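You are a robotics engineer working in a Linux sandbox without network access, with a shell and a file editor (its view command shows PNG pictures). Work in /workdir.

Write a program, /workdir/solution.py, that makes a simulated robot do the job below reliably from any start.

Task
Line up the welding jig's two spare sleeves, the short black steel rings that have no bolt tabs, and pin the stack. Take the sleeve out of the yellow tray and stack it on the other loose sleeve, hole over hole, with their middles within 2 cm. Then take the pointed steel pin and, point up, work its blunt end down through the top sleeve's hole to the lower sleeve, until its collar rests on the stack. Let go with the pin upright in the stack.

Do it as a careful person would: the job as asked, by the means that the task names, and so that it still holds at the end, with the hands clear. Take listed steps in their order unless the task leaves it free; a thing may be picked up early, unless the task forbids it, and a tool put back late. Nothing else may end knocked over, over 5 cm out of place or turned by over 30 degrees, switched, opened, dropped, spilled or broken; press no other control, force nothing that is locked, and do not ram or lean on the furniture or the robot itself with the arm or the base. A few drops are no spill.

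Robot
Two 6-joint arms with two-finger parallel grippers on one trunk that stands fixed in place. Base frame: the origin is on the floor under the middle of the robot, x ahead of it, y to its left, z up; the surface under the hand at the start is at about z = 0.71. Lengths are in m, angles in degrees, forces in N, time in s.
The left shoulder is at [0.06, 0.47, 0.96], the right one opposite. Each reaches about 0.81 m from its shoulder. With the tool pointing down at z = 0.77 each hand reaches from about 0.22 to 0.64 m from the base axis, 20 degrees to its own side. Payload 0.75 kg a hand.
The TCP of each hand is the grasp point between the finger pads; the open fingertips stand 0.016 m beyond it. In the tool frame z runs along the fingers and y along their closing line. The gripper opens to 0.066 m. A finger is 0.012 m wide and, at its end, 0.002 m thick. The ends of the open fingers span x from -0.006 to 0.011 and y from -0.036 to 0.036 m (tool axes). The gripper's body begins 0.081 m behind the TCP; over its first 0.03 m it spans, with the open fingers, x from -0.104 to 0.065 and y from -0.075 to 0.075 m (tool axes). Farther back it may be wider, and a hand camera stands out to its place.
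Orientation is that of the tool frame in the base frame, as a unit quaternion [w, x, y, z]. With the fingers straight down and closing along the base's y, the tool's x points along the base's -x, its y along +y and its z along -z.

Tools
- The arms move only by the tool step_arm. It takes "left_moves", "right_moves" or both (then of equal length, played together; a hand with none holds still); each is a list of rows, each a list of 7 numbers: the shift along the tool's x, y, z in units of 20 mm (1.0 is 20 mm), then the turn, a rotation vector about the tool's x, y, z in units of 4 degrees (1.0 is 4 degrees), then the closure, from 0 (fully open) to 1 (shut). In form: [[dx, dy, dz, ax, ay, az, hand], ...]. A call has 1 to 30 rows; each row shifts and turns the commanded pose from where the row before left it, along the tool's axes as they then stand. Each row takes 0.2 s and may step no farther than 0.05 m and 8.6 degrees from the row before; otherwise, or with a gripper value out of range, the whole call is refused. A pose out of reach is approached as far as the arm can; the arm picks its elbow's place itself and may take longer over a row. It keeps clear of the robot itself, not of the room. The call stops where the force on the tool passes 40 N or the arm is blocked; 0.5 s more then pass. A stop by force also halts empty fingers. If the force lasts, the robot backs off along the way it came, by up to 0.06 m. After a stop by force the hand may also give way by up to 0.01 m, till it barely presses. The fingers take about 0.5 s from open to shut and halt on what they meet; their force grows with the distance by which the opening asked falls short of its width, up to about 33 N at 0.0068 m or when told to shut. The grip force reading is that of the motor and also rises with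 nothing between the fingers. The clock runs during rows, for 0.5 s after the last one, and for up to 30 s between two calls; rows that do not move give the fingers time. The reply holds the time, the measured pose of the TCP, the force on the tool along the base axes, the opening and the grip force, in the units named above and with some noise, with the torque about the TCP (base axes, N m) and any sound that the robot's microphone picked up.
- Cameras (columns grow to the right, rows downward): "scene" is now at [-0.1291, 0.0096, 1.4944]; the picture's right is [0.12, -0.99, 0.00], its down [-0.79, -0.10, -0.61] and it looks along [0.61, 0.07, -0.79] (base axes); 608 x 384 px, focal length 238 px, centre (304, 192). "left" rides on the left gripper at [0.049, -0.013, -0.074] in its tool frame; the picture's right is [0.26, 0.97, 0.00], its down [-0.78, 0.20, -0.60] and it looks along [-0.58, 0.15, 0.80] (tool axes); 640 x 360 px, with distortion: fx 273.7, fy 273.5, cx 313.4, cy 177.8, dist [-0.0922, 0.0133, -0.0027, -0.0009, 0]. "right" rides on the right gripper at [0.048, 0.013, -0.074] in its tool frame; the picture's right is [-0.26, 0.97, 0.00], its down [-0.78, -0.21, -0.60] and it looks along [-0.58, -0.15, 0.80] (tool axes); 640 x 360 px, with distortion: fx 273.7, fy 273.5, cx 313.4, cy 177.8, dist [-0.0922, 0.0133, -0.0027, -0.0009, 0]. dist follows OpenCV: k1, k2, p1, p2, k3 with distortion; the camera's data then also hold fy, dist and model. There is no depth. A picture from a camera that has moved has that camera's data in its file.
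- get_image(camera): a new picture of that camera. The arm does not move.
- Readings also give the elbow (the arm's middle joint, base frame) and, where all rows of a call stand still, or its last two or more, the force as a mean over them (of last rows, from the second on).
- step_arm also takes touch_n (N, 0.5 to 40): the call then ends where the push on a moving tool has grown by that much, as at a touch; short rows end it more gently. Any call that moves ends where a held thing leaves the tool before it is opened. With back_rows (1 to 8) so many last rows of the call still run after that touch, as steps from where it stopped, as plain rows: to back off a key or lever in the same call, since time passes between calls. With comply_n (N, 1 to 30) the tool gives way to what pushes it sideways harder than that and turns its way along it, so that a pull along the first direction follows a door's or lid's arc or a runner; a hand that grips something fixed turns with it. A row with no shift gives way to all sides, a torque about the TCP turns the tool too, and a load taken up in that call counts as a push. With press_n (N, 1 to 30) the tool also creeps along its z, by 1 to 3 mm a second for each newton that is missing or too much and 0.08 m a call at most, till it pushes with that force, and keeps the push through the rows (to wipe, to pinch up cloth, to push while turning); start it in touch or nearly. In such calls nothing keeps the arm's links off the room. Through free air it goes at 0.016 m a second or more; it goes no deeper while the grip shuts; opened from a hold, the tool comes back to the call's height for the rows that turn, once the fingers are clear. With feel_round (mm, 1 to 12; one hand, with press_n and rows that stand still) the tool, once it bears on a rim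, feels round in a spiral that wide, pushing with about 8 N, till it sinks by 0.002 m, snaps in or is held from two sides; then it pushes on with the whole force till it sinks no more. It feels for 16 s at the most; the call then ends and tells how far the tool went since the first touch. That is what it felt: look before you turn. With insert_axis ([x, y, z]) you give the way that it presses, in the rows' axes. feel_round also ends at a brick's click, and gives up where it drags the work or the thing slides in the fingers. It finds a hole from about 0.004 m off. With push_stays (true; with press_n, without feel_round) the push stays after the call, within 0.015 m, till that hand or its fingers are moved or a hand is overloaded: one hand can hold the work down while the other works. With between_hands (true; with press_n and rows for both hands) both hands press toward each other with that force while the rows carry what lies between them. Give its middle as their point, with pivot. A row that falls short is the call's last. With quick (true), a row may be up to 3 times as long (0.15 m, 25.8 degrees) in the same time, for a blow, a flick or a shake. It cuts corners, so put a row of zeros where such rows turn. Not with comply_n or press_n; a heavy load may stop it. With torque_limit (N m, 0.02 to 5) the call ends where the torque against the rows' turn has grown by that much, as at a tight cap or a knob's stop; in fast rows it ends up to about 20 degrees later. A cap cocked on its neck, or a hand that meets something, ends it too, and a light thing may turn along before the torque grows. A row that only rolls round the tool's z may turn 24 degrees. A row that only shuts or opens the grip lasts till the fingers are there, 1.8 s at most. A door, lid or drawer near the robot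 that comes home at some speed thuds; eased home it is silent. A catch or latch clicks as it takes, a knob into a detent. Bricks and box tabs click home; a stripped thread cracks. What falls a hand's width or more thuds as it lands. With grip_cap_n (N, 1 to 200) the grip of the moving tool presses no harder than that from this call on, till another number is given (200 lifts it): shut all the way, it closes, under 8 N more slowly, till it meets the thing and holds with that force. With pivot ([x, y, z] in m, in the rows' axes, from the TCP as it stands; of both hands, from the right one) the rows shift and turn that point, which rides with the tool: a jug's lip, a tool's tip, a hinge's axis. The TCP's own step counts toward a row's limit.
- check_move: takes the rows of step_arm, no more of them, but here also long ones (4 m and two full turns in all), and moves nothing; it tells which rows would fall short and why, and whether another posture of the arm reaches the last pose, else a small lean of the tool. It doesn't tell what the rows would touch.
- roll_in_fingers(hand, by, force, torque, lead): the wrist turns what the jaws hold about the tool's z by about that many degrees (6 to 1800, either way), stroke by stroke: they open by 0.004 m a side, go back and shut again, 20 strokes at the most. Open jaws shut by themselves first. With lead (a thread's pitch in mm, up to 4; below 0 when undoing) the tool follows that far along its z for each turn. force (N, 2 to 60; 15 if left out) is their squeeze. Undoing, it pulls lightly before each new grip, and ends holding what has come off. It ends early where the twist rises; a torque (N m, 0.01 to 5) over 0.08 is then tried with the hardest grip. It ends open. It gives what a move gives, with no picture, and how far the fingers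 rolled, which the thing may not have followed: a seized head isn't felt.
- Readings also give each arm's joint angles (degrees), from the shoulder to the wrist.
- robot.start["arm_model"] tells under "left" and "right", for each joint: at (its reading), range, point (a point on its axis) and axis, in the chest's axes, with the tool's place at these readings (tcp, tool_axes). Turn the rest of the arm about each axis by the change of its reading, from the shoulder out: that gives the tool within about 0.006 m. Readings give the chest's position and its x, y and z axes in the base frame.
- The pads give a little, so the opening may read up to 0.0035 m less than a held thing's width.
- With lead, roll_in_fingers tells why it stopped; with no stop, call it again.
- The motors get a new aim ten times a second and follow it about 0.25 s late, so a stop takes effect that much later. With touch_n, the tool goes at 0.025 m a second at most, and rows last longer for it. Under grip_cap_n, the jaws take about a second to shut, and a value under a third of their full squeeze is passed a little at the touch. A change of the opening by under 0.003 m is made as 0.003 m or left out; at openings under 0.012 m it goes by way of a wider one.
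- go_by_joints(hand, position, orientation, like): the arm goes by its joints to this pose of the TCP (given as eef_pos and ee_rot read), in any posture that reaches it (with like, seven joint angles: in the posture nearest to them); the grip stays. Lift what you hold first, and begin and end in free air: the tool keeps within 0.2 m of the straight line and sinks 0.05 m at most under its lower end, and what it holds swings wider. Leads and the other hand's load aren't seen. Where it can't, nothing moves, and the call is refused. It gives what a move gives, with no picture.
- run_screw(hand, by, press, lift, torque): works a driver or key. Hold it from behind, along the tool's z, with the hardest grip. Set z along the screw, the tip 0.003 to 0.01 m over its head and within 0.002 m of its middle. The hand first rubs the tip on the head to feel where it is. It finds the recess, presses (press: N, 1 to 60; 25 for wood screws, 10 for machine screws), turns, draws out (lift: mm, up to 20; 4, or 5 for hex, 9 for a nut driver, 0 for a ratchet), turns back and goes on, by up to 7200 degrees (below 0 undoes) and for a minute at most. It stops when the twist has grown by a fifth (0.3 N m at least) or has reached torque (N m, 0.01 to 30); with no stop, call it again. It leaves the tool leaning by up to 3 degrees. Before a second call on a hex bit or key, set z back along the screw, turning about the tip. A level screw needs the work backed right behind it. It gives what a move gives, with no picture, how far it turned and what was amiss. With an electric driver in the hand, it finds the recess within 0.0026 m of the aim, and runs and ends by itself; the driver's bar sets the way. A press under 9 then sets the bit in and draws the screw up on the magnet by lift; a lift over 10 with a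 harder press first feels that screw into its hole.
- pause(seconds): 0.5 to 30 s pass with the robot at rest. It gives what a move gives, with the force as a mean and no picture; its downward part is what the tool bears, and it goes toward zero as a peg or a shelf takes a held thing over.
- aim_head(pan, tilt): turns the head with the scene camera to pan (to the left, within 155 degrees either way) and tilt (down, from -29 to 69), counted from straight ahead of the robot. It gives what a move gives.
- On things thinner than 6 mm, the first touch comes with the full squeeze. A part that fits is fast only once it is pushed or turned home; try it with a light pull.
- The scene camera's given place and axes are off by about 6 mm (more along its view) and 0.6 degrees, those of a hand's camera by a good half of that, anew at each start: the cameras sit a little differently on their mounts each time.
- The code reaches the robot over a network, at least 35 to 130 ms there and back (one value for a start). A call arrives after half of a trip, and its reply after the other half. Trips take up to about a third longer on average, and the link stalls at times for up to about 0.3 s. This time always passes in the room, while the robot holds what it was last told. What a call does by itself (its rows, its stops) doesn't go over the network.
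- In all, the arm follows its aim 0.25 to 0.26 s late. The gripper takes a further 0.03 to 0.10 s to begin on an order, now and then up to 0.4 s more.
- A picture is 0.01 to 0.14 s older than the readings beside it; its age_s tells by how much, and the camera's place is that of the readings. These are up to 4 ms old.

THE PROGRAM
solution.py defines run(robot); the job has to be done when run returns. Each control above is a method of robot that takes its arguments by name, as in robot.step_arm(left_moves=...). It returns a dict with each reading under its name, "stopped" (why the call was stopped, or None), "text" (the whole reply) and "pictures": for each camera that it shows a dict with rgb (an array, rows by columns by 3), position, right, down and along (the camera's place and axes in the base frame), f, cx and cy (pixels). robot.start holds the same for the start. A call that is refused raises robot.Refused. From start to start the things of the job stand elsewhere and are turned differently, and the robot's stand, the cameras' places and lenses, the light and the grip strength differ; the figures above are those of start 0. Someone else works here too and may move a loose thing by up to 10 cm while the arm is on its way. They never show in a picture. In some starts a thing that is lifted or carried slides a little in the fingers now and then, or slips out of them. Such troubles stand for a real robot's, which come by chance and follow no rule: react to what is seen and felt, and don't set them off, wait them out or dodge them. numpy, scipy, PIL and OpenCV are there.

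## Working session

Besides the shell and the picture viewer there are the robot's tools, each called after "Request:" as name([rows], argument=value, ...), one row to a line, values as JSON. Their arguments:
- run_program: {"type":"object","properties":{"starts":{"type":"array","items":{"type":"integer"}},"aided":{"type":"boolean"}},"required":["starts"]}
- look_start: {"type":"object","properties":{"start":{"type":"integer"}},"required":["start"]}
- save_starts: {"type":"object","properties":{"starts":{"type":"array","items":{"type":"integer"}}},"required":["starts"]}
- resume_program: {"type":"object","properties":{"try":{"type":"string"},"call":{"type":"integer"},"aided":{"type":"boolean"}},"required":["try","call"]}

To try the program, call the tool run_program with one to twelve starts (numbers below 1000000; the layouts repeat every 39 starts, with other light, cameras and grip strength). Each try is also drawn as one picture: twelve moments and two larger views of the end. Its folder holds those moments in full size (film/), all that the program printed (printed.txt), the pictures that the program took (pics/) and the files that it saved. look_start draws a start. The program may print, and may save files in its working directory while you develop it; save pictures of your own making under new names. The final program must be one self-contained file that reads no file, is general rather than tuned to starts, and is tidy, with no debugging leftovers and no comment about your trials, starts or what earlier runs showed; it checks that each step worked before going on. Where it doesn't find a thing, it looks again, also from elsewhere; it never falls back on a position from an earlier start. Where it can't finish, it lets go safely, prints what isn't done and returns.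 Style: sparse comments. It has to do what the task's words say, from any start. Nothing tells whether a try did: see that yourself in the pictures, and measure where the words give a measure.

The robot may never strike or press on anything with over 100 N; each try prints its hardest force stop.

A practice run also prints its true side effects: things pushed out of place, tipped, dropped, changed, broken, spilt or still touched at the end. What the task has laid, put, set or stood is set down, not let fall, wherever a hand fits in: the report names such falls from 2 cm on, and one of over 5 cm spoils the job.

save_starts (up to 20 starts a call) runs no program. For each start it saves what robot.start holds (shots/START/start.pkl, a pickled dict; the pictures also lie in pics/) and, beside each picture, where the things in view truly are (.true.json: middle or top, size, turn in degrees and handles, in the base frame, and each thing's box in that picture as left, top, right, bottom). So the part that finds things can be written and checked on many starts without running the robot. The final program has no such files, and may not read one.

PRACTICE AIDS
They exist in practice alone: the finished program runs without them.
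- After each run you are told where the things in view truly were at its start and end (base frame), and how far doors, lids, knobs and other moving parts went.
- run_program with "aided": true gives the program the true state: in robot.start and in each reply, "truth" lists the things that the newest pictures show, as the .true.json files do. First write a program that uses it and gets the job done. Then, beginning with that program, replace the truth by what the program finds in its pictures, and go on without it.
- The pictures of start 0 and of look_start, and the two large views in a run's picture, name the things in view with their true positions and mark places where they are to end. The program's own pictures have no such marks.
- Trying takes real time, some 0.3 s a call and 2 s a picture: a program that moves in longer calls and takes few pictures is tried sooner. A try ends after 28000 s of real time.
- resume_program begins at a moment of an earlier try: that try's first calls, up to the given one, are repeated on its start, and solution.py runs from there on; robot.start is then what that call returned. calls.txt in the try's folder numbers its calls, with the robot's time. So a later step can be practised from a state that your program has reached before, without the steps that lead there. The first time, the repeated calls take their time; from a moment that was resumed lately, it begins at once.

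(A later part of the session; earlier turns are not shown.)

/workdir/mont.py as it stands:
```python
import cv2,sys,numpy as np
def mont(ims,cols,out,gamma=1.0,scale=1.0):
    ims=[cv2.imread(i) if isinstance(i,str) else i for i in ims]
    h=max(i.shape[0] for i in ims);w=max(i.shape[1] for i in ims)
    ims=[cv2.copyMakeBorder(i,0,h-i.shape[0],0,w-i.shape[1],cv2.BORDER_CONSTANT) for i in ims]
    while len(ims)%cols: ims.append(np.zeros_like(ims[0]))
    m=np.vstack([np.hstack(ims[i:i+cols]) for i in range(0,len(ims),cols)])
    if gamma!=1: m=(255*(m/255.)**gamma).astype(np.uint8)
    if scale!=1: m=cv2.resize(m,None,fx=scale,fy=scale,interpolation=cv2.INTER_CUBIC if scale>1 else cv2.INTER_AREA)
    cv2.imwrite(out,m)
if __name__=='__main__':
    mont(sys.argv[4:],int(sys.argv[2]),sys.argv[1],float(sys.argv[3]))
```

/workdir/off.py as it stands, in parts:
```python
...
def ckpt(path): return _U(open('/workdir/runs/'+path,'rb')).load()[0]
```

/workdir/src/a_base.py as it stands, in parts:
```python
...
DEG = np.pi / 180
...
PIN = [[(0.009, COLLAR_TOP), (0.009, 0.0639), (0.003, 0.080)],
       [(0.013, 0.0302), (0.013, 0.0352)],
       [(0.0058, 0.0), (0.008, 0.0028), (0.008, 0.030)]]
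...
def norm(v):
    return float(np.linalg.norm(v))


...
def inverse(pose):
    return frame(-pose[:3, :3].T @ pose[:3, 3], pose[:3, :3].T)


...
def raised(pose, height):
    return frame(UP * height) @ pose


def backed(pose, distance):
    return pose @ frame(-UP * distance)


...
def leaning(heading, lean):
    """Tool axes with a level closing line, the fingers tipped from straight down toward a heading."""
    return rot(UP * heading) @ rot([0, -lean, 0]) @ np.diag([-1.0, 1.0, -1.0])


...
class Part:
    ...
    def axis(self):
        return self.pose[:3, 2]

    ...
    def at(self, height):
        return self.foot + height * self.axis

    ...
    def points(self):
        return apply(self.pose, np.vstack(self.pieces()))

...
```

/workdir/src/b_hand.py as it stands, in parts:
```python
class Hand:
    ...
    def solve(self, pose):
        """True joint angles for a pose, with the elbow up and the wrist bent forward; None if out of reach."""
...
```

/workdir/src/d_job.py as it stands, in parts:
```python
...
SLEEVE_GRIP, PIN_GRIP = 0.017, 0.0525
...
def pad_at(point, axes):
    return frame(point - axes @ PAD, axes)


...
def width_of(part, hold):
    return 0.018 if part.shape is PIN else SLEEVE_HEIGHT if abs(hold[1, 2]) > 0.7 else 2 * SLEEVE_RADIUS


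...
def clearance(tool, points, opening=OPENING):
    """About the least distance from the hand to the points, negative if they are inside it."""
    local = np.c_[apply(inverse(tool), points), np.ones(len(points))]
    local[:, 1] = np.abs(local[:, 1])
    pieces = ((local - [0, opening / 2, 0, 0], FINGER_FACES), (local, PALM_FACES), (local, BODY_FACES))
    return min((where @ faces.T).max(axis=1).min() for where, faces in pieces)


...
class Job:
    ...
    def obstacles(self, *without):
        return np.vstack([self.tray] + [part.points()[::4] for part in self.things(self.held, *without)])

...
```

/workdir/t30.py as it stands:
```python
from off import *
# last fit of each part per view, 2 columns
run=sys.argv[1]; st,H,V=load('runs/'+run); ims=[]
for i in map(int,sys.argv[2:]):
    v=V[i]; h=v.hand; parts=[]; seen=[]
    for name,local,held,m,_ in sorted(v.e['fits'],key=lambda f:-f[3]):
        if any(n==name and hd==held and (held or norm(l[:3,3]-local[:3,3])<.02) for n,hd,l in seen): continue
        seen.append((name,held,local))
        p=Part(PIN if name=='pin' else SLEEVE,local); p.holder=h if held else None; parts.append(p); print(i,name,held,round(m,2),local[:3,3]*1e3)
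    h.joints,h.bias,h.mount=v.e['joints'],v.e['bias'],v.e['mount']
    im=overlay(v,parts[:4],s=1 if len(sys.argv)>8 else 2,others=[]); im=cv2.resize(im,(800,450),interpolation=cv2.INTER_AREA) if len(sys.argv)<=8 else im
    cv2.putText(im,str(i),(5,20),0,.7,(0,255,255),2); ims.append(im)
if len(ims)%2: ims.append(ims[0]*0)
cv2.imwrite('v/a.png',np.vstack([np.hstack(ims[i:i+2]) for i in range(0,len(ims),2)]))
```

View /workdir/v/a.png

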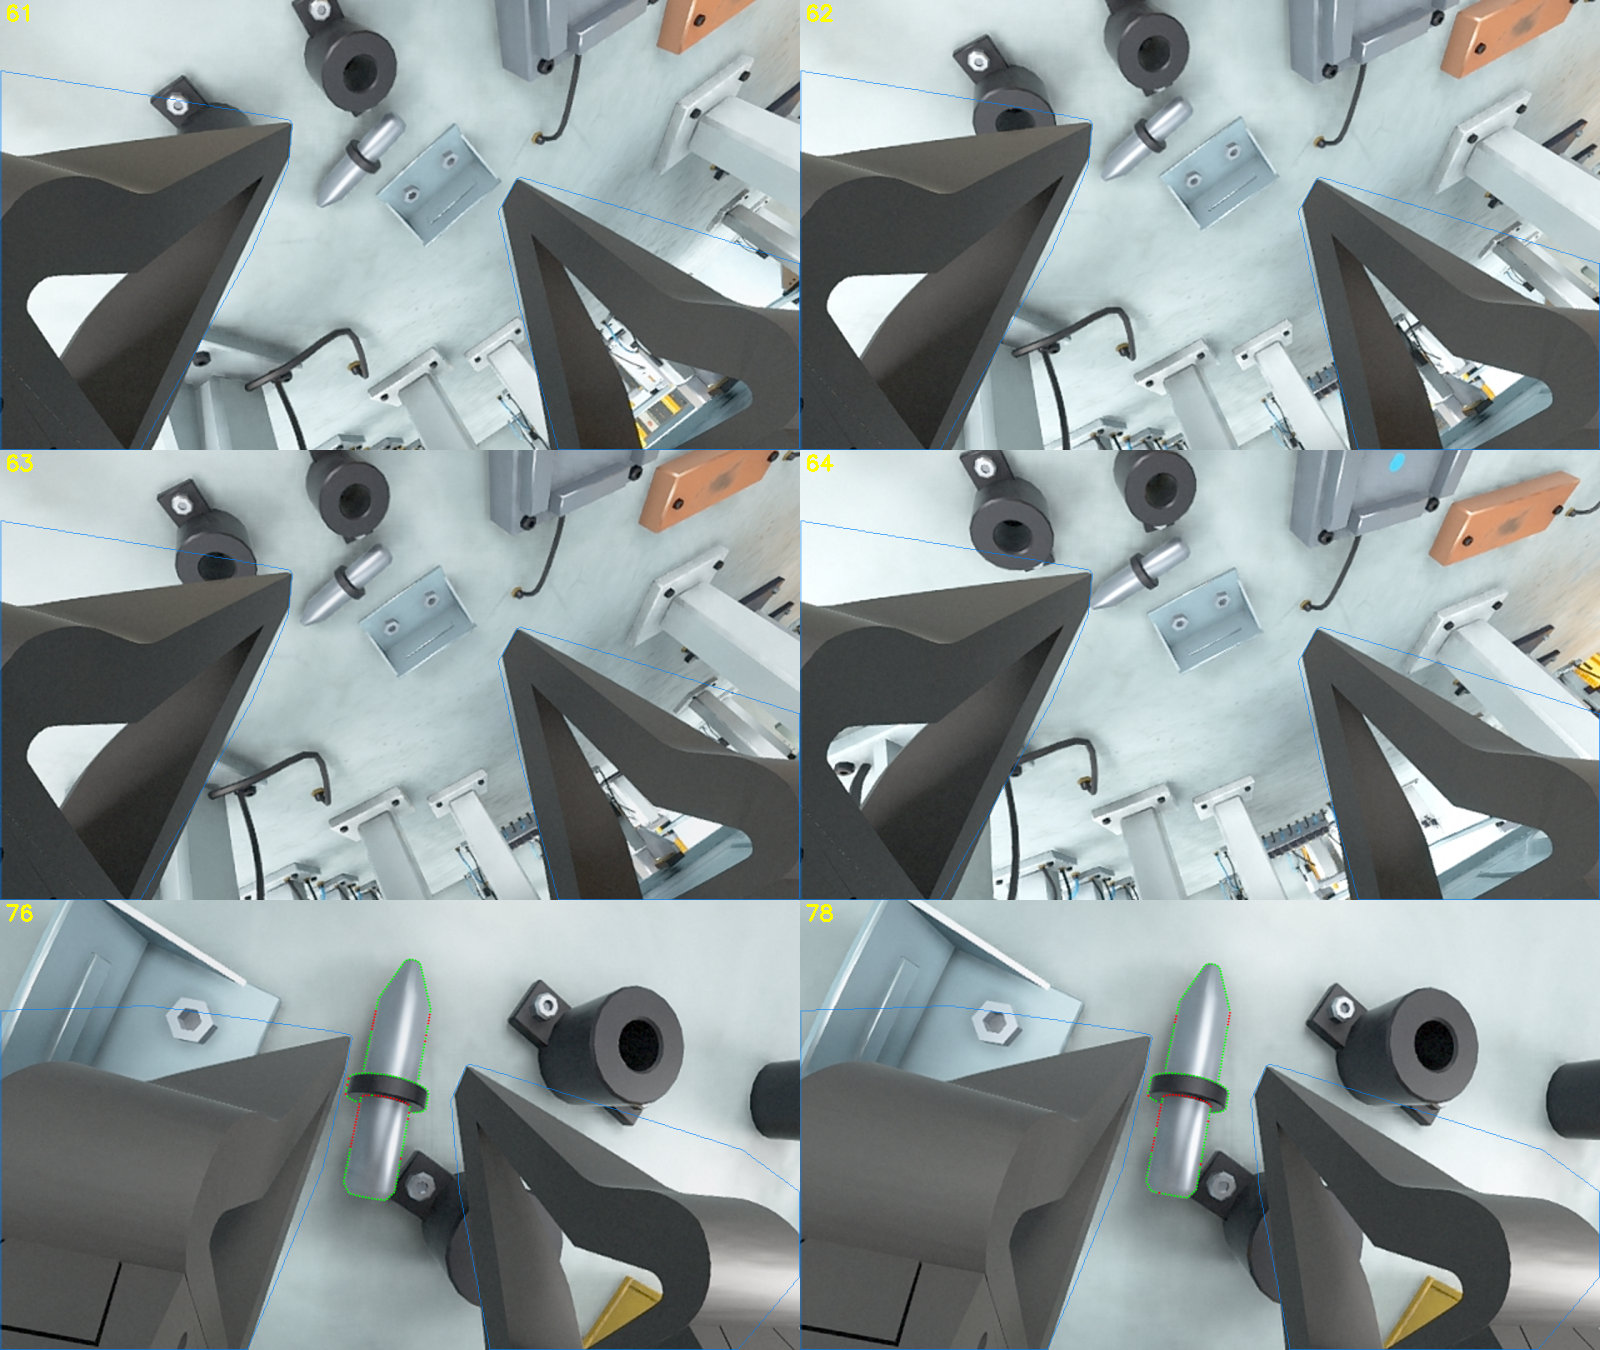

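```bash
cd /workdir && ls runs/027_start3/ck* runs/027_start13/ck* | tr '\n' ' '; cat > t32.py <<'P'
from off import *
for p in ('027_start3/ck_538.pkl','027_start13/ck_292.pkl','027_start20/ck_125.pkl'):
    import os
    if not os.path.exists('runs/'+p):
        c=sorted(int(f.split('_')[-1][:-4]) for f in glob.glob('runs/'+p.split('/')[0]+'/ck*')); p=p.split('/')[0]+'/ck_%d.pkl'%c[3]
    j=ckpt(p); part=[q for q in (j.pin,j.upper) if not q.upright][0]; h=j.hand
    print(p,h.side,part.middle,part.axis,'tray',(j.tray[:4]*1e3).round()[:,:2].tolist())
    ob=j.obstacles(part); point = part.at(PIN_GRIP) if part.shape is PIN else part.middle
    point[2] = max(point[2], part.points()[:, 2].min() + 0.015)
    for turn,lean in product(range(0,360,180 if part.shape is PIN else 90),(-30,-15,0,15,30)):
        pose=pad_at(point, leaning(np.arctan2(part.axis[1], part.axis[0]) + turn * DEG, lean * DEG)); w=width_of(part,inverse(pose)@part.pose)
        poses=[pose, backed(pose, 0.035), backed(pose, 0.07), raised(pose, 0.06)]
        q=h.solve(pose)
        print(turn,lean,[round(1e3*clearance(p,ob,w+.014)) for p in poses],round(max(norm(backed(p,h.wrist_length)[:3,3]-h.shoulder) for p in poses),3),None if q is None else np.degrees(q).round())
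P
python3 t32.py; python3 t30.py 027_start13 24 26 27 28
```

```text
runs/027_start13/ck_0.pkl runs/027_start13/ck_222.pkl runs/027_start13/ck_25.pkl runs/027_start13/ck_287.pkl runs/027_start13/ck_292.pkl runs/027_start13/ck_296.pkl runs/027_start13/ck_300.pkl runs/027_start13/ck_304.pkl runs/027_start13/ck_308.pkl runs/027_start13/ck_312.pkl runs/027_start13/ck_316.pkl runs/027_start13/ck_320.pkl runs/027_start13/ck_324.pkl runs/027_start13/ck_328.pkl runs/027_start13/ck_332.pkl runs/027_start13/ck_336.pkl runs/027_start13/ck_340.pkl runs/027_start13/ck_344.pkl runs/027_start13/ck_348.pkl runs/027_start3/ck_0.pkl runs/027_start3/ck_126.pkl runs/027_start3/ck_179.pkl runs/027_start3/ck_211.pkl runs/027_start3/ck_25.pkl runs/027_start3/ck_264.pkl runs/027_start3/ck_296.pkl runs/027_start3/ck_350.pkl runs/027_start3/ck_383.pkl runs/027_start3/ck_434.pkl runs/027_start3/ck_474.pkl runs/027_start3/ck_533.pkl runs/027_start3/ck_538.pkl runs/027_start3/ck_542.pkl runs/027_start3/ck_546.pkl runs/027_start3/ck_550.pkl runs/027_start3/ck_554.pkl runs/027_start3/ck_558.pkl runs/027_start3/ck_562.pkl runs/027_start3/ck_566.pkl runs/027_start3/ck_570.pkl runs/027_start3/ck_574.pkl runs/027_start3/ck_62.pkl 027_start3/ck_538.pkl left [0.51 0.08 0.72] [ 0.95 -0.28 -0.12] tray [[217.0, 95.0], [213.0, 246.0], [412.0, 252.0], [416.0, 101.0]]
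0 -30 [8, 22, 53, 35] 0.742 None
0 -15 [3, 18, 47, 35] 0.681 None
0 0 [-2, 14, 43, 33] 0.616 None
0 15 [-6, 9, 36, 31] 0.568 [43. 62. 52. -8. 52. 31.]
0 30 [-7, 3, 26, 35] 0.525 [ 45.  55.  71. -29.  30.  51.]
180 -30 [-20, 4, 26, 22] 0.521 [  45.   55.   73.  -30.   29. -127.]
180 -15 [-3, 10, 35, 28] 0.563 [  43.   61.   55.   -9.   51. -149.]
180 0 [2, 16, 43, 33] 0.611 None
180 15 [7, 18, 47, 35] 0.676 None
180 30 [10, 21, 53, 35] 0.737 None
027_start13/ck_292.pkl left [0.31 0.19 0.73] [-0.35  0.94 -0.01] tray [[177.0, 69.0], [177.0, 215.0], [343.0, 215.0], [343.0, 69.0]]
0 -30 [-7, 6, 29, 29] 0.289 [ 41.  29. 134. 125.  17.  29.]
0 -15 [-7, 9, 37, 31] 0.33 [ 45.  28. 125.  26.  14. 131.]
0 0 [-6, 12, 47, 37] 0.38 [ 48.  32. 114.   0.  34. 159.]
0 15 [-4, 8, 38, 31] 0.446 [ 51.  38. 101.  -6.  55. 165.]
0 30 [-5, 5, 30, 29] 0.509 [ 53.  47.  87.  -9.  75. 168.]
90 -30 [-6, 6, 29, 29] 0.36 [ 65.  34. 118. -54.  38. -48.]
90 -15 [-6, 9, 38, 31] 0.365 [ 57.  31. 117. -29.  31. -78.]
90 0 [-7, 12, 47, 37] 0.382 [  49.   32.  114.   -0.   35. -111.]
90 15 [-7, 8, 38, 31] 0.412 [  42.   35.  108.   19.   45. -132.]
90 30 [-7, 4, 30, 30] 0.447 [  36.   41.  101.   29.   59. -143.]
180 -30 [-16, -4, 29, 15] 0.514 [ 53.  48.  85.  -8.  75. -12.]
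180 -15 [-4, 9, 38, 31] 0.452 [ 51.  39. 100.  -6.  56. -15.]
180 0 [-5, 12, 47, 37] 0.386 [ 49.  32. 113.  -0.  35. -21.]
180 15 [-6, 8, 38, 31] 0.335 [ 45.  28. 124.  24.  15. -46.]
180 30 [-7, 6, 30, 30] 0.293 [  41.   28.  133.  122.   16. -148.]
270 -30 [-6, 5, 29, 29] 0.45 [ 35.  42. 100.  29.  59.  36.]
270 -15 [-7, 8, 37, 31] 0.414 [ 41.  36. 107.  19.  46.  47.]
270 0 [-6, 12, 47, 37] 0.384 [ 48.  32. 113.   0.  35.  68.]
270 15 [-5, 9, 39, 31] 0.366 [ 56.  31. 117. -29.  31. 101.]
270 30 [-5, 6, 32, 30] 0.36 [ 64.  34. 118. -54.  38. 131.]
027_start20/ck_124.pkl left [0.31 0.23 0.73] [ 1.   -0.1  -0.01] tray [[248.0, 107.0], [248.0, 257.0], [446.0, 257.0], [446.0, 107.0]]
0 -30 [-3, 7, 31, 30] 0.466 [36. 42. 99. 16. 67. 20.]
0 -15 [-3, 11, 40, 33] 0.41 [ 39.  34. 110.  11.  49.  25.]
0 0 [-3, 14, 49, 39] 0.353 [ 44.  28. 120.   0.  31.  38.]
0 15 [-3, 10, 40, 33] 0.312 [ 50.  26. 129. -37.  18.  79.]
0 30 [-2, 7, 33, 31] 0.281 [ 57.  27. 136. -96.  23. 145.]
90 -30 [-1, 8, 34, 41] 0.298 [ 28.  29. 132.  78.  28.  39.]
90 -15 [5, 14, 41, 34] 0.317 [ 36.  26. 128.  37.  22.  87.]
90 0 [9, 18, 49, 39] 0.349 [ 44.  28. 121.   0.  31. 128.]
90 15 [7, 21, 43, 40] 0.396 [ 50.  33. 113. -15.  46. 146.]
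90 30 [3, 20, 37, 39] 0.445 [ 55.  40. 103. -21.  62. 154.]
180 -30 [-1, 8, 33, 31] 0.278 [ 58.  28. 137. -98.  24. -33.]
180 -15 [-2, 11, 40, 33] 0.308 [ 51.  26. 130. -39.  17. -98.]
180 0 [-2, 14, 49, 39] 0.349 [  45.   28.  122.   -0.   30. -141.]
180 15 [-2, 11, 41, 34] 0.405 [  40.   33.  111.   11.   48. -154.]
180 30 [-2, 7, 32, 31] 0.461 [  36.   41.  100.   16.   66. -160.]
270 -30 [7, 22, 37, 40] 0.449 [ 56.  41. 102. -21.  63. -26.]
270 -15 [8, 22, 43, 41] 0.4 [ 51.  33. 112. -15.  46. -34.]
270 0 [4, 18, 49, 39] 0.353 [ 45.  28. 121.  -0.  31. -51.]
270 15 [-1, 13, 41, 36] 0.32 [ 37.  26. 127.  36.  22. -91.]
270 30 [-5, 7, 34, 41] 0.299 [  29.   28.  132.   77.   28. -139.]
24 sleeve False 0.86 [317.3  171.18 730.45]
24 sleeve False 0.74 [306.86 199.34 730.12]
27 sleeve False 0.89 [317.11 171.32 731.29]
27 sleeve False 0.41 [299.53 181.09 730.66]
28 sleeve False 0.9 [317.89 171.99 732.4 ]
```

View /workdir/v/a.png

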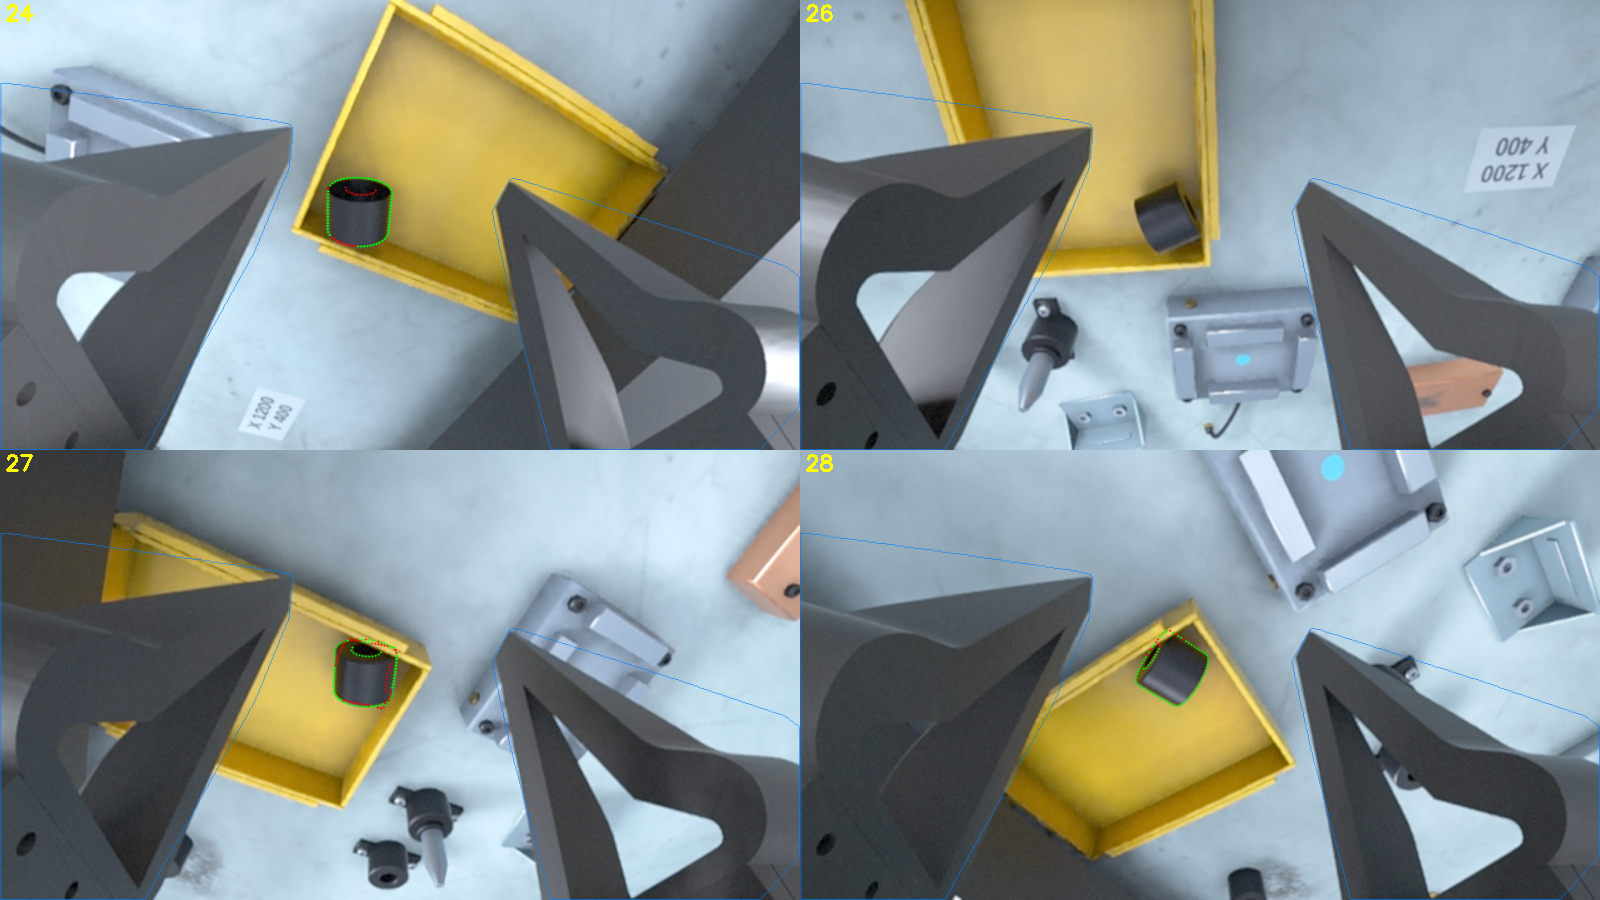

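```bash
cd /workdir && ls && cat build.sh && wc -l src/* && cat src/a_base.py
```

```text
__pycache__
build.sh
devhooks.py
exp1.py
exp2.py
exp3.py
exp4.py
exp5.py
exp6.py
exp7.py
exp8.py
exp9.py
fit.py
kin.py
kinds.txt
lay.pkl
lib0.py
mont.py
off.py
pics
res.py
runs
sfm.py
shim.py
shots
solution.py
src
src_bak1
src_bak2
start0
sub.py
t1.py
t10.py
t11.py
t12.py
t13.py
t14.py
t15.py
t16.py
t17.py
t18.py
t19.py
t2.py
t20.py
t21.py
t22.py
t23.py
t24.py
t25.py
t26.py
t27.py
t28.py
t29.py
t3.py
t30.py
t31.py
t32.py
t4.py
t5.py
t6.py
t7.py
t8.py
t9.py
v
#!/bin/bash
cd /workdir
python3 - "$@" <<'P'
import glob,sys
s='\n\n\n'.join(open(f).read().strip('\n') for f in sorted(glob.glob('src/[a-x]_*.py')))+'\n'
if 'final' not in sys.argv:
    s+=open('shim.py').read()
    for f in sys.argv[1:]: s+='\n'+open(f).read()
open('solution.py','w').write(s); compile(s,'solution.py','exec'); print(len(s.splitlines()),'lines')
P
  352 src/a_base.py
  263 src/b_hand.py
  185 src/c_scene.py
  469 src/d_job.py
 1269 total
"""Stack the jig's two spare sleeves and pin the stack.

The joint readings are biased, so each hand first calibrates itself from its own pictures.
Sleeves and pin are then measured by fitting their outlines, and every fit is made by eye.
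Lengths are in metres and angles in radians; a pose is a 4 x 4 matrix in the base frame.
"""
from copy import copy
from itertools import product

import cv2
import numpy as np
from scipy.ndimage import gaussian_filter1d
from scipy.optimize import least_squares, lsq_linear
from scipy.spatial import ConvexHull
from scipy.spatial.distance import cdist
from scipy.spatial.transform import Rotation

DEG = np.pi / 180
UP = np.array([0.0, 0.0, 1.0])
TABLE = 0.71
DECK_EDGE, DECK_TOP = 0.177, 0.835
OPENING = 0.066

# Turned parts as convex pieces of (radius, height) profile, listed from the top down.
SLEEVE_HEIGHT, SLEEVE_RADIUS, MOUTH_RADIUS, SEAM = 0.030, 0.020, 0.0093, 0.002
SLEEVE = [[(0.0189, 0.0), (0.0197, 0.001), (0.0197, 0.029), (0.0189, 0.030)]]
COLLAR_TOP = 0.0358
PIN = [[(0.009, COLLAR_TOP), (0.009, 0.0639), (0.003, 0.080)],
       [(0.013, 0.0302), (0.013, 0.0352)],
       [(0.0058, 0.0), (0.008, 0.0028), (0.008, 0.030)]]

# The left gripper in its tool frame; the right one mirrors it in y.
FINGER_EDGES = np.array([[(12.7, -36, 6.6), (21.6, -39.7, -22)], [(-5.7, -33, -23.7), (-3.3, -33, 9)],
                         [(22.2, 34, -25.1), (11.8, 34, 8.8)], [(-2.3, 33, 8.5), (-8.1, 33, -17.1)]]) / 1000
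FINGER = np.array([(10, 0, 16), (-2, 0, 16), (10, 3, 16), (-2, 3, 16), (-8, 0, -15), (-10, 4, -45),
                   (34, 16, -42), (28, 42, -45), (-22, 8, -60), (-22, 42, -60)]) / 1000
FINGERTIP, PAD = np.array([0.004, 0.0, 0.016]), np.array([0.003, 0.0, 0.006])
PALM = np.array(list(product((-35, 40), (-80, 80), (-80, -45)))) / 1000
BODY = np.array(list(product((-108, 69), (-80, 80), (-250, -77)))) / 1000
FINGER_FACES, PALM_FACES, BODY_FACES = (ConvexHull(corners).equations for corners in (FINGER, PALM, BODY))

# Tolerances of a pose: shifts along, and turns about, the base axes.
SNUG = np.array([0.001, 0.001, 0.002, 1 * DEG, 1 * DEG, 2 * DEG])
LOOSE = np.array([0.005, 0.005, 0.004, 3 * DEG, 3 * DEG, 4 * DEG])


class Trouble(Exception):
    """A step did not work."""


class BadHold(Trouble):
    """A step cannot work with the part held as it is."""


def unit(v):
    return v / np.linalg.norm(v, axis=-1, keepdims=True)


def norm(v):
    return float(np.linalg.norm(v))


def norm_max(vectors):
    return np.linalg.norm(vectors, axis=-1).max()


def level_distance(a, b):
    return norm((a - b)[:2])


def wrap(angle):
    return (angle + np.pi) % (2 * np.pi) - np.pi


def rot(vector):
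    return cv2.Rodrigues(np.asarray(vector, float))[0]


def rotvec(matrix):
    return Rotation.from_matrix(matrix).as_rotvec()


def frame(origin=(0, 0, 0), axes=np.eye(3)):
    pose = np.eye(4)
    pose[:3, :3], pose[:3, 3] = axes, origin
    return pose


def inverse(pose):
    return frame(-pose[:3, :3].T @ pose[:3, 3], pose[:3, :3].T)


def apply(pose, points):
    return points @ pose[:3, :3].T + pose[:3, 3]


def raised(pose, height):
    return frame(UP * height) @ pose


def backed(pose, distance):
    return pose @ frame(-UP * distance)


def turn_about(point, vector):
    axes = rot(vector)
    return frame(point - axes @ point, axes)


def difference(goal, pose):
    return np.r_[goal[:3, 3] - pose[:3, 3], rotvec(goal[:3, :3] @ pose[:3, :3].T)]


def turn_between(a, b):
    axis = np.cross(a, b)
    return axis * np.arctan2(norm(axis), a @ b) / max(norm(axis), 1e-12)


def leaning(heading, lean):
    """Tool axes with a level closing line, the fingers tipped from straight down toward a heading."""
    return rot(UP * heading) @ rot([0, -lean, 0]) @ np.diag([-1.0, 1.0, -1.0])


def circle(radius, height, count=48):
    angle = np.arange(count) * 2 * np.pi / count
    return np.c_[radius * np.cos(angle), radius * np.sin(angle), np.full(count, height)]


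def sample(image, pixels):
    flat = np.asarray(pixels, np.float32).reshape(-1, pixels.shape[-2], 2)
    return cv2.remap(image, flat, None, cv2.INTER_LINEAR).reshape(pixels.shape[:-1])


def find_edges(image, pixels, normals, signs, reach):
    """Distance along each normal to the best edge of the given sign (0: either), and a weight."""
    steps = np.arange(-reach - 2, reach + 2.1, 0.5)
    line = pixels[:, None] + steps[:, None] * normals[:, None]
    side = (normals[:, ::-1] * [1, -1])[:, None]
    profile = np.mean([sample(image, line + k * side) for k in (-1, 0, 1)], axis=0)
    slopes = 2 * gaussian_filter1d([profile, profile ** 2.2], 1.4, axis=2, order=1)
    strength, slope = np.where(signs[:, None] == 0, np.abs(slopes), slopes * signs[:, None])
    peaks = (slope >= np.roll(slope, 1, 1)) & (slope > np.roll(slope, -1, 1)) & (np.abs(steps) <= reach)
    score = peaks * np.sqrt(np.maximum(strength, 0)) * np.exp(-0.7 * (steps / reach) ** 2)
    best, rows = np.clip(score.argmax(1), 1, len(steps) - 2), np.arange(len(pixels))
    before, top, after = (slope[rows, best + k] for k in (-1, 0, 1))
    shift = np.clip(0.25 * (after - before) / np.maximum(2 * top - before - after, 1e-6), -0.5, 0.5)
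    return steps[best] + shift, np.clip((strength[rows, best] - 2) / 6, 0, 1) * peaks[rows, best]


class View:
    """A picture with the state of the hand that took it."""

    def __init__(self, picture, hand=None):
        self.hand, self.rgb = hand, picture["rgb"]
        red, green, blue = np.moveaxis(self.rgb.astype(np.float32), 2, 0)
        self.grey = (red + green) / 2
        self.yellow = np.clip((np.minimum(red, 1.3 * green) / (blue + 12) - 1.4) / 0.6, 0, 1)
        self.focal = np.array([picture["f"], picture.get("fy", picture["f"])])
        self.centre = np.array([picture["cx"], picture["cy"]])
        self.lens = np.array(picture.get("dist", [0] * 5), float)
        self.fingers = np.zeros(self.grey.shape, np.uint8)
        if hand is None:
            self.pose = camera_pose(picture)
        else:
            self.joints, self.gap = hand.joints.copy(), hand.gap
            self.refresh()
        self.shade = self.grey / np.percentile(self.grey[self.fingers == 0], 70)
        self.dark = np.clip((0.6 - self.shade) / 0.2, 0, 1) * (1 - self.yellow * (self.shade > 0.25))

    def refresh(self):
        self.tool = self.hand.forward(self.joints + self.hand.bias)
        self.pose = self.tool @ self.hand.mount
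        self.fingers[:] = 0
        for side in (1, -1):
            finger = apply(inverse(self.hand.mount), (FINGER + [0, self.gap / 2, 0]) * [1, side, 1])
            ends = [(a, b) for a in finger for b in finger]
            self.fill(self.fingers, np.vstack([np.linspace(a, b, 5) for a, b in ends]))

    def pixels(self, points):
        """Pixels of points given in the camera's frame."""
        flat = np.clip(points[..., :2] / np.maximum(points[..., 2:], 1e-3), -2.0, 2.0)
        x, y = flat[..., 0], flat[..., 1]
        k1, k2, p1, p2, k3 = self.lens
        r2 = x * x + y * y
        gain = 1 + r2 * (k1 + r2 * (k2 + r2 * k3))
        bent = [x * gain + 2 * p1 * x * y + p2 * (r2 + 2 * x * x), y * gain + p1 * (r2 + 2 * y * y) + 2 * p2 * x * y]
        return np.stack(bent, axis=-1) * self.focal + self.centre

    def project(self, points):
        return self.pixels(apply(inverse(self.pose), points))

    def rays(self, pixels):
        flat = (np.asarray(pixels, float) - self.centre) / self.focal
        rays = np.c_[flat, np.ones(len(flat))]
        for _ in range(8):
            rays[:, :2] += (pixels - self.pixels(rays)) / self.focal
        return rays

    def fill(self, mask, points):
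        """Mark the hull of points, given in the camera's frame, with a small margin."""
        if points[:, 2].max() > 0.01:
            hull = cv2.convexHull(np.round(self.pixels(points[points[:, 2] > 0.005])).astype(np.int32))
            cv2.fillConvexPoly(mask, hull, 1)
            cv2.polylines(mask, [hull], True, 1, 4)

    def mask(self, parts):
        mask = self.fingers.copy()
        for part in parts:
            for piece in part.pieces():
                self.fill(mask, apply(part.seen_from(self), piece))
        return mask

    def shows(self, points, mask):
        """Which points, given in the camera's frame, are in the picture and not behind the mask or the robot's deck."""
        pixels, eye, rays = self.pixels(points), self.pose[:3, 3], points @ self.pose[:3, :3].T
        inside = np.all((pixels > 3) & (pixels < np.array(mask.shape[::-1]) - 4), axis=-1) & (points[..., 2] > 0.03)
        column, row = np.moveaxis(np.where(inside[..., None], np.round(pixels), 0).astype(int), -1, 0)
        to_deck = (DECK_TOP - eye[2]) / np.minimum(rays[..., 2], -1e-6)
        behind_deck = (to_deck > 0) & (to_deck < 1) & (eye[0] + to_deck * rays[..., 0] < DECK_EDGE + 0.003)
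        return inside & (mask[row, column] == 0) & ~behind_deck


def camera_pose(picture):
    axes = np.array([picture["right"], picture["down"], picture["along"]]).T
    return frame(picture["position"], Rotation.from_matrix(axes).as_matrix())


class Part:
    """A sleeve, bush or pin. Its pose is that of its foot, in the tool frame while a hand holds it.

    Up to the height sunk, its outline is hidden by the ring that it stands in or on.
    """

    def __init__(self, shape, pose, sunk=0.0):
        self.shape, self.local, self.holder = shape, pose, None
        self.match, self.sunk = 0.0, sunk

    @property
    def pose(self):
        return self.holder.pose @ self.local if self.holder else self.local

    @property
    def foot(self):
        return self.pose[:3, 3]

    @property
    def axis(self):
        return self.pose[:3, 2]

    @property
    def middle(self):
        return self.at(self.shape[0][-1][1] / 2)

    @property
    def upright(self):
        return self.axis[2] > 0.97

    def at(self, height):
        return self.foot + height * self.axis

    def hand_over(self, holder):
        self.local, self.holder = inverse(holder.pose) @ self.pose if holder else self.pose, holder

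    def points(self):
        return apply(self.pose, np.vstack(self.pieces()))

    def seen_from(self, view):
        return inverse(view.hand.mount if self.holder else view.pose) @ self.local

    def pieces(self):
        return [np.vstack([circle(*corner) for corner in piece]) for piece in self.shape]

    def hidden_by(self, parts):
        """Those of the parts that may hide this one: all but the rings that it stands in or on."""
        return [part for part in parts if part is not self and (
            part.holder or part.shape is PIN or level_distance(part.foot, self.foot) > 0.02 or part.foot[2] > self.foot[2] + 0.02)]

    def share_shown(self, view, others=()):
        return view.shows(apply(self.seen_from(view), np.vstack(self.pieces())), view.mask(others)).mean()

    def outline(self, view, others=()):
        """Points on the visible edges, in the part's frame, with their pixels, normals and signs."""
        to_camera = self.seen_from(view)
        if to_camera[2, 3] < 0.03:
            return None
        mask, eye = view.mask(others), inverse(to_camera)[:3, 3]
        loops = list(zip(self.pieces(), (0, 1, 0) if self.shape is PIN else (1,)))
        if eye[2] < SLEEVE_HEIGHT:
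            loops.reverse()
        if self.shape is SLEEVE and eye[2] > SLEEVE_HEIGHT + 0.015:
            loops.append((circle(MOUTH_RADIUS, SLEEVE_HEIGHT), 1))
        found = []
        for piece, sign in loops:
            seen = apply(to_camera, piece)
            flat = (seen[:, :2] / np.maximum(seen[:, 2:], 1e-3) * view.focal).astype(np.float32)
            order = cv2.convexHull(flat, returnPoints=False)[:, 0]
            order = np.r_[order, order[0]]
            run = np.r_[0, np.cumsum(np.linalg.norm(np.diff(flat[order], axis=0), axis=1))]
            marks = np.linspace(0, run[-1], int(np.clip(run[-1] / 2.5, 12, 200)), endpoint=False)
            points = np.stack([np.interp(marks, run, axis) for axis in piece[order].T], axis=1)
            pixels = view.pixels(apply(to_camera, points))
            normals = unit(np.roll(pixels, -1, 0) - np.roll(pixels, 1, 0) + 1e-9)[:, ::-1] * [1, -1]
            keep = view.shows(apply(to_camera, points), mask) & (points[:, 2] >= self.sunk - 1e-6)
            signs = np.full(len(points), sign)
            if np.ptp(piece[:, 2]) == 0:
                keep &= points[:, :2] @ unit(eye[:2]) > -0.003  # the mouth's far side shows its chamfer instead
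            elif self.shape is SLEEVE:
                signs[points[:, 2] > SLEEVE_HEIGHT - 0.0015] = 0  # the top face may outshine what lies behind it
            found.append((points[keep], pixels[keep], normals[keep], signs[keep]))
            if self.shape is PIN:
                view.fill(mask, seen)
        found = [np.concatenate(column) for column in zip(*found)]
        return found if len(found[0]) >= 10 else None

    def fit(self, views, across=0.01, along=0.01, tilt=0.1 * DEG, reach=10, others=()):
        """Move the part onto its edges in the pictures; across, along and tilt say how far it may be off.

        Returns the share of the outline that lies on an edge.
        """
        start = self.local.copy()
        trust = 1 / np.array([across, across, along, tilt, tilt, 0.05])
        bloom, self.match = 0.0, 0.0
        for span in (reach, reach, 0.6 * reach, 0.4 * reach, 3, 2.5, 2.5):
            span = max(span, 2.5)
            rows = [self.edge_rows(view, span, others) for view in views]
            rows = [row for row in rows if row is not None]
            if not rows:
                return 0.0
            slopes, gaps, weights = (np.concatenate(column) for column in zip(*rows))
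            back = inverse(self.local) @ start
            prior = np.r_[back[:3, 3], rotvec(back[:3, :3])[:2], 0]
            step = np.r_[np.zeros(5), bloom]
            for width in np.geomspace(span / 2, max(span / 6, 0.5), 6):
                weight = weights / (1 + ((gaps - slopes @ step) / width) ** 2) ** 2 / max(width, 1.0) ** 2
                step = np.linalg.solve(slopes.T * weight @ slopes + np.diag(trust ** 2),
                                       slopes.T * weight @ gaps + trust ** 2 * prior)
            self.local, bloom = self.local @ frame(step[:3], rot([step[3], step[4], 0])), step[5]
            self.match = float(np.mean((np.abs(gaps - slopes @ step) < 1.0) & (weights > 0.1)))
        return self.match

    def edge_rows(self, view, reach, others):
        outline = self.outline(view, others)
        if outline is None:
            return None
        points, pixels, normals, signs = outline
        gaps, weights = find_edges(view.grey, pixels, normals, signs, reach)
        to_camera, tiny = self.seen_from(view), 1e-5
        moves = [points + tiny * e for e in np.eye(3)] + [points + tiny * np.cross(e, points) for e in np.eye(3)[:2]]
        slopes = [np.sum((view.pixels(apply(to_camera, moved)) - pixels) * normals, axis=1) / tiny for moved in moves]
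        return np.stack(slopes + [signs], axis=1), gaps, weights
```

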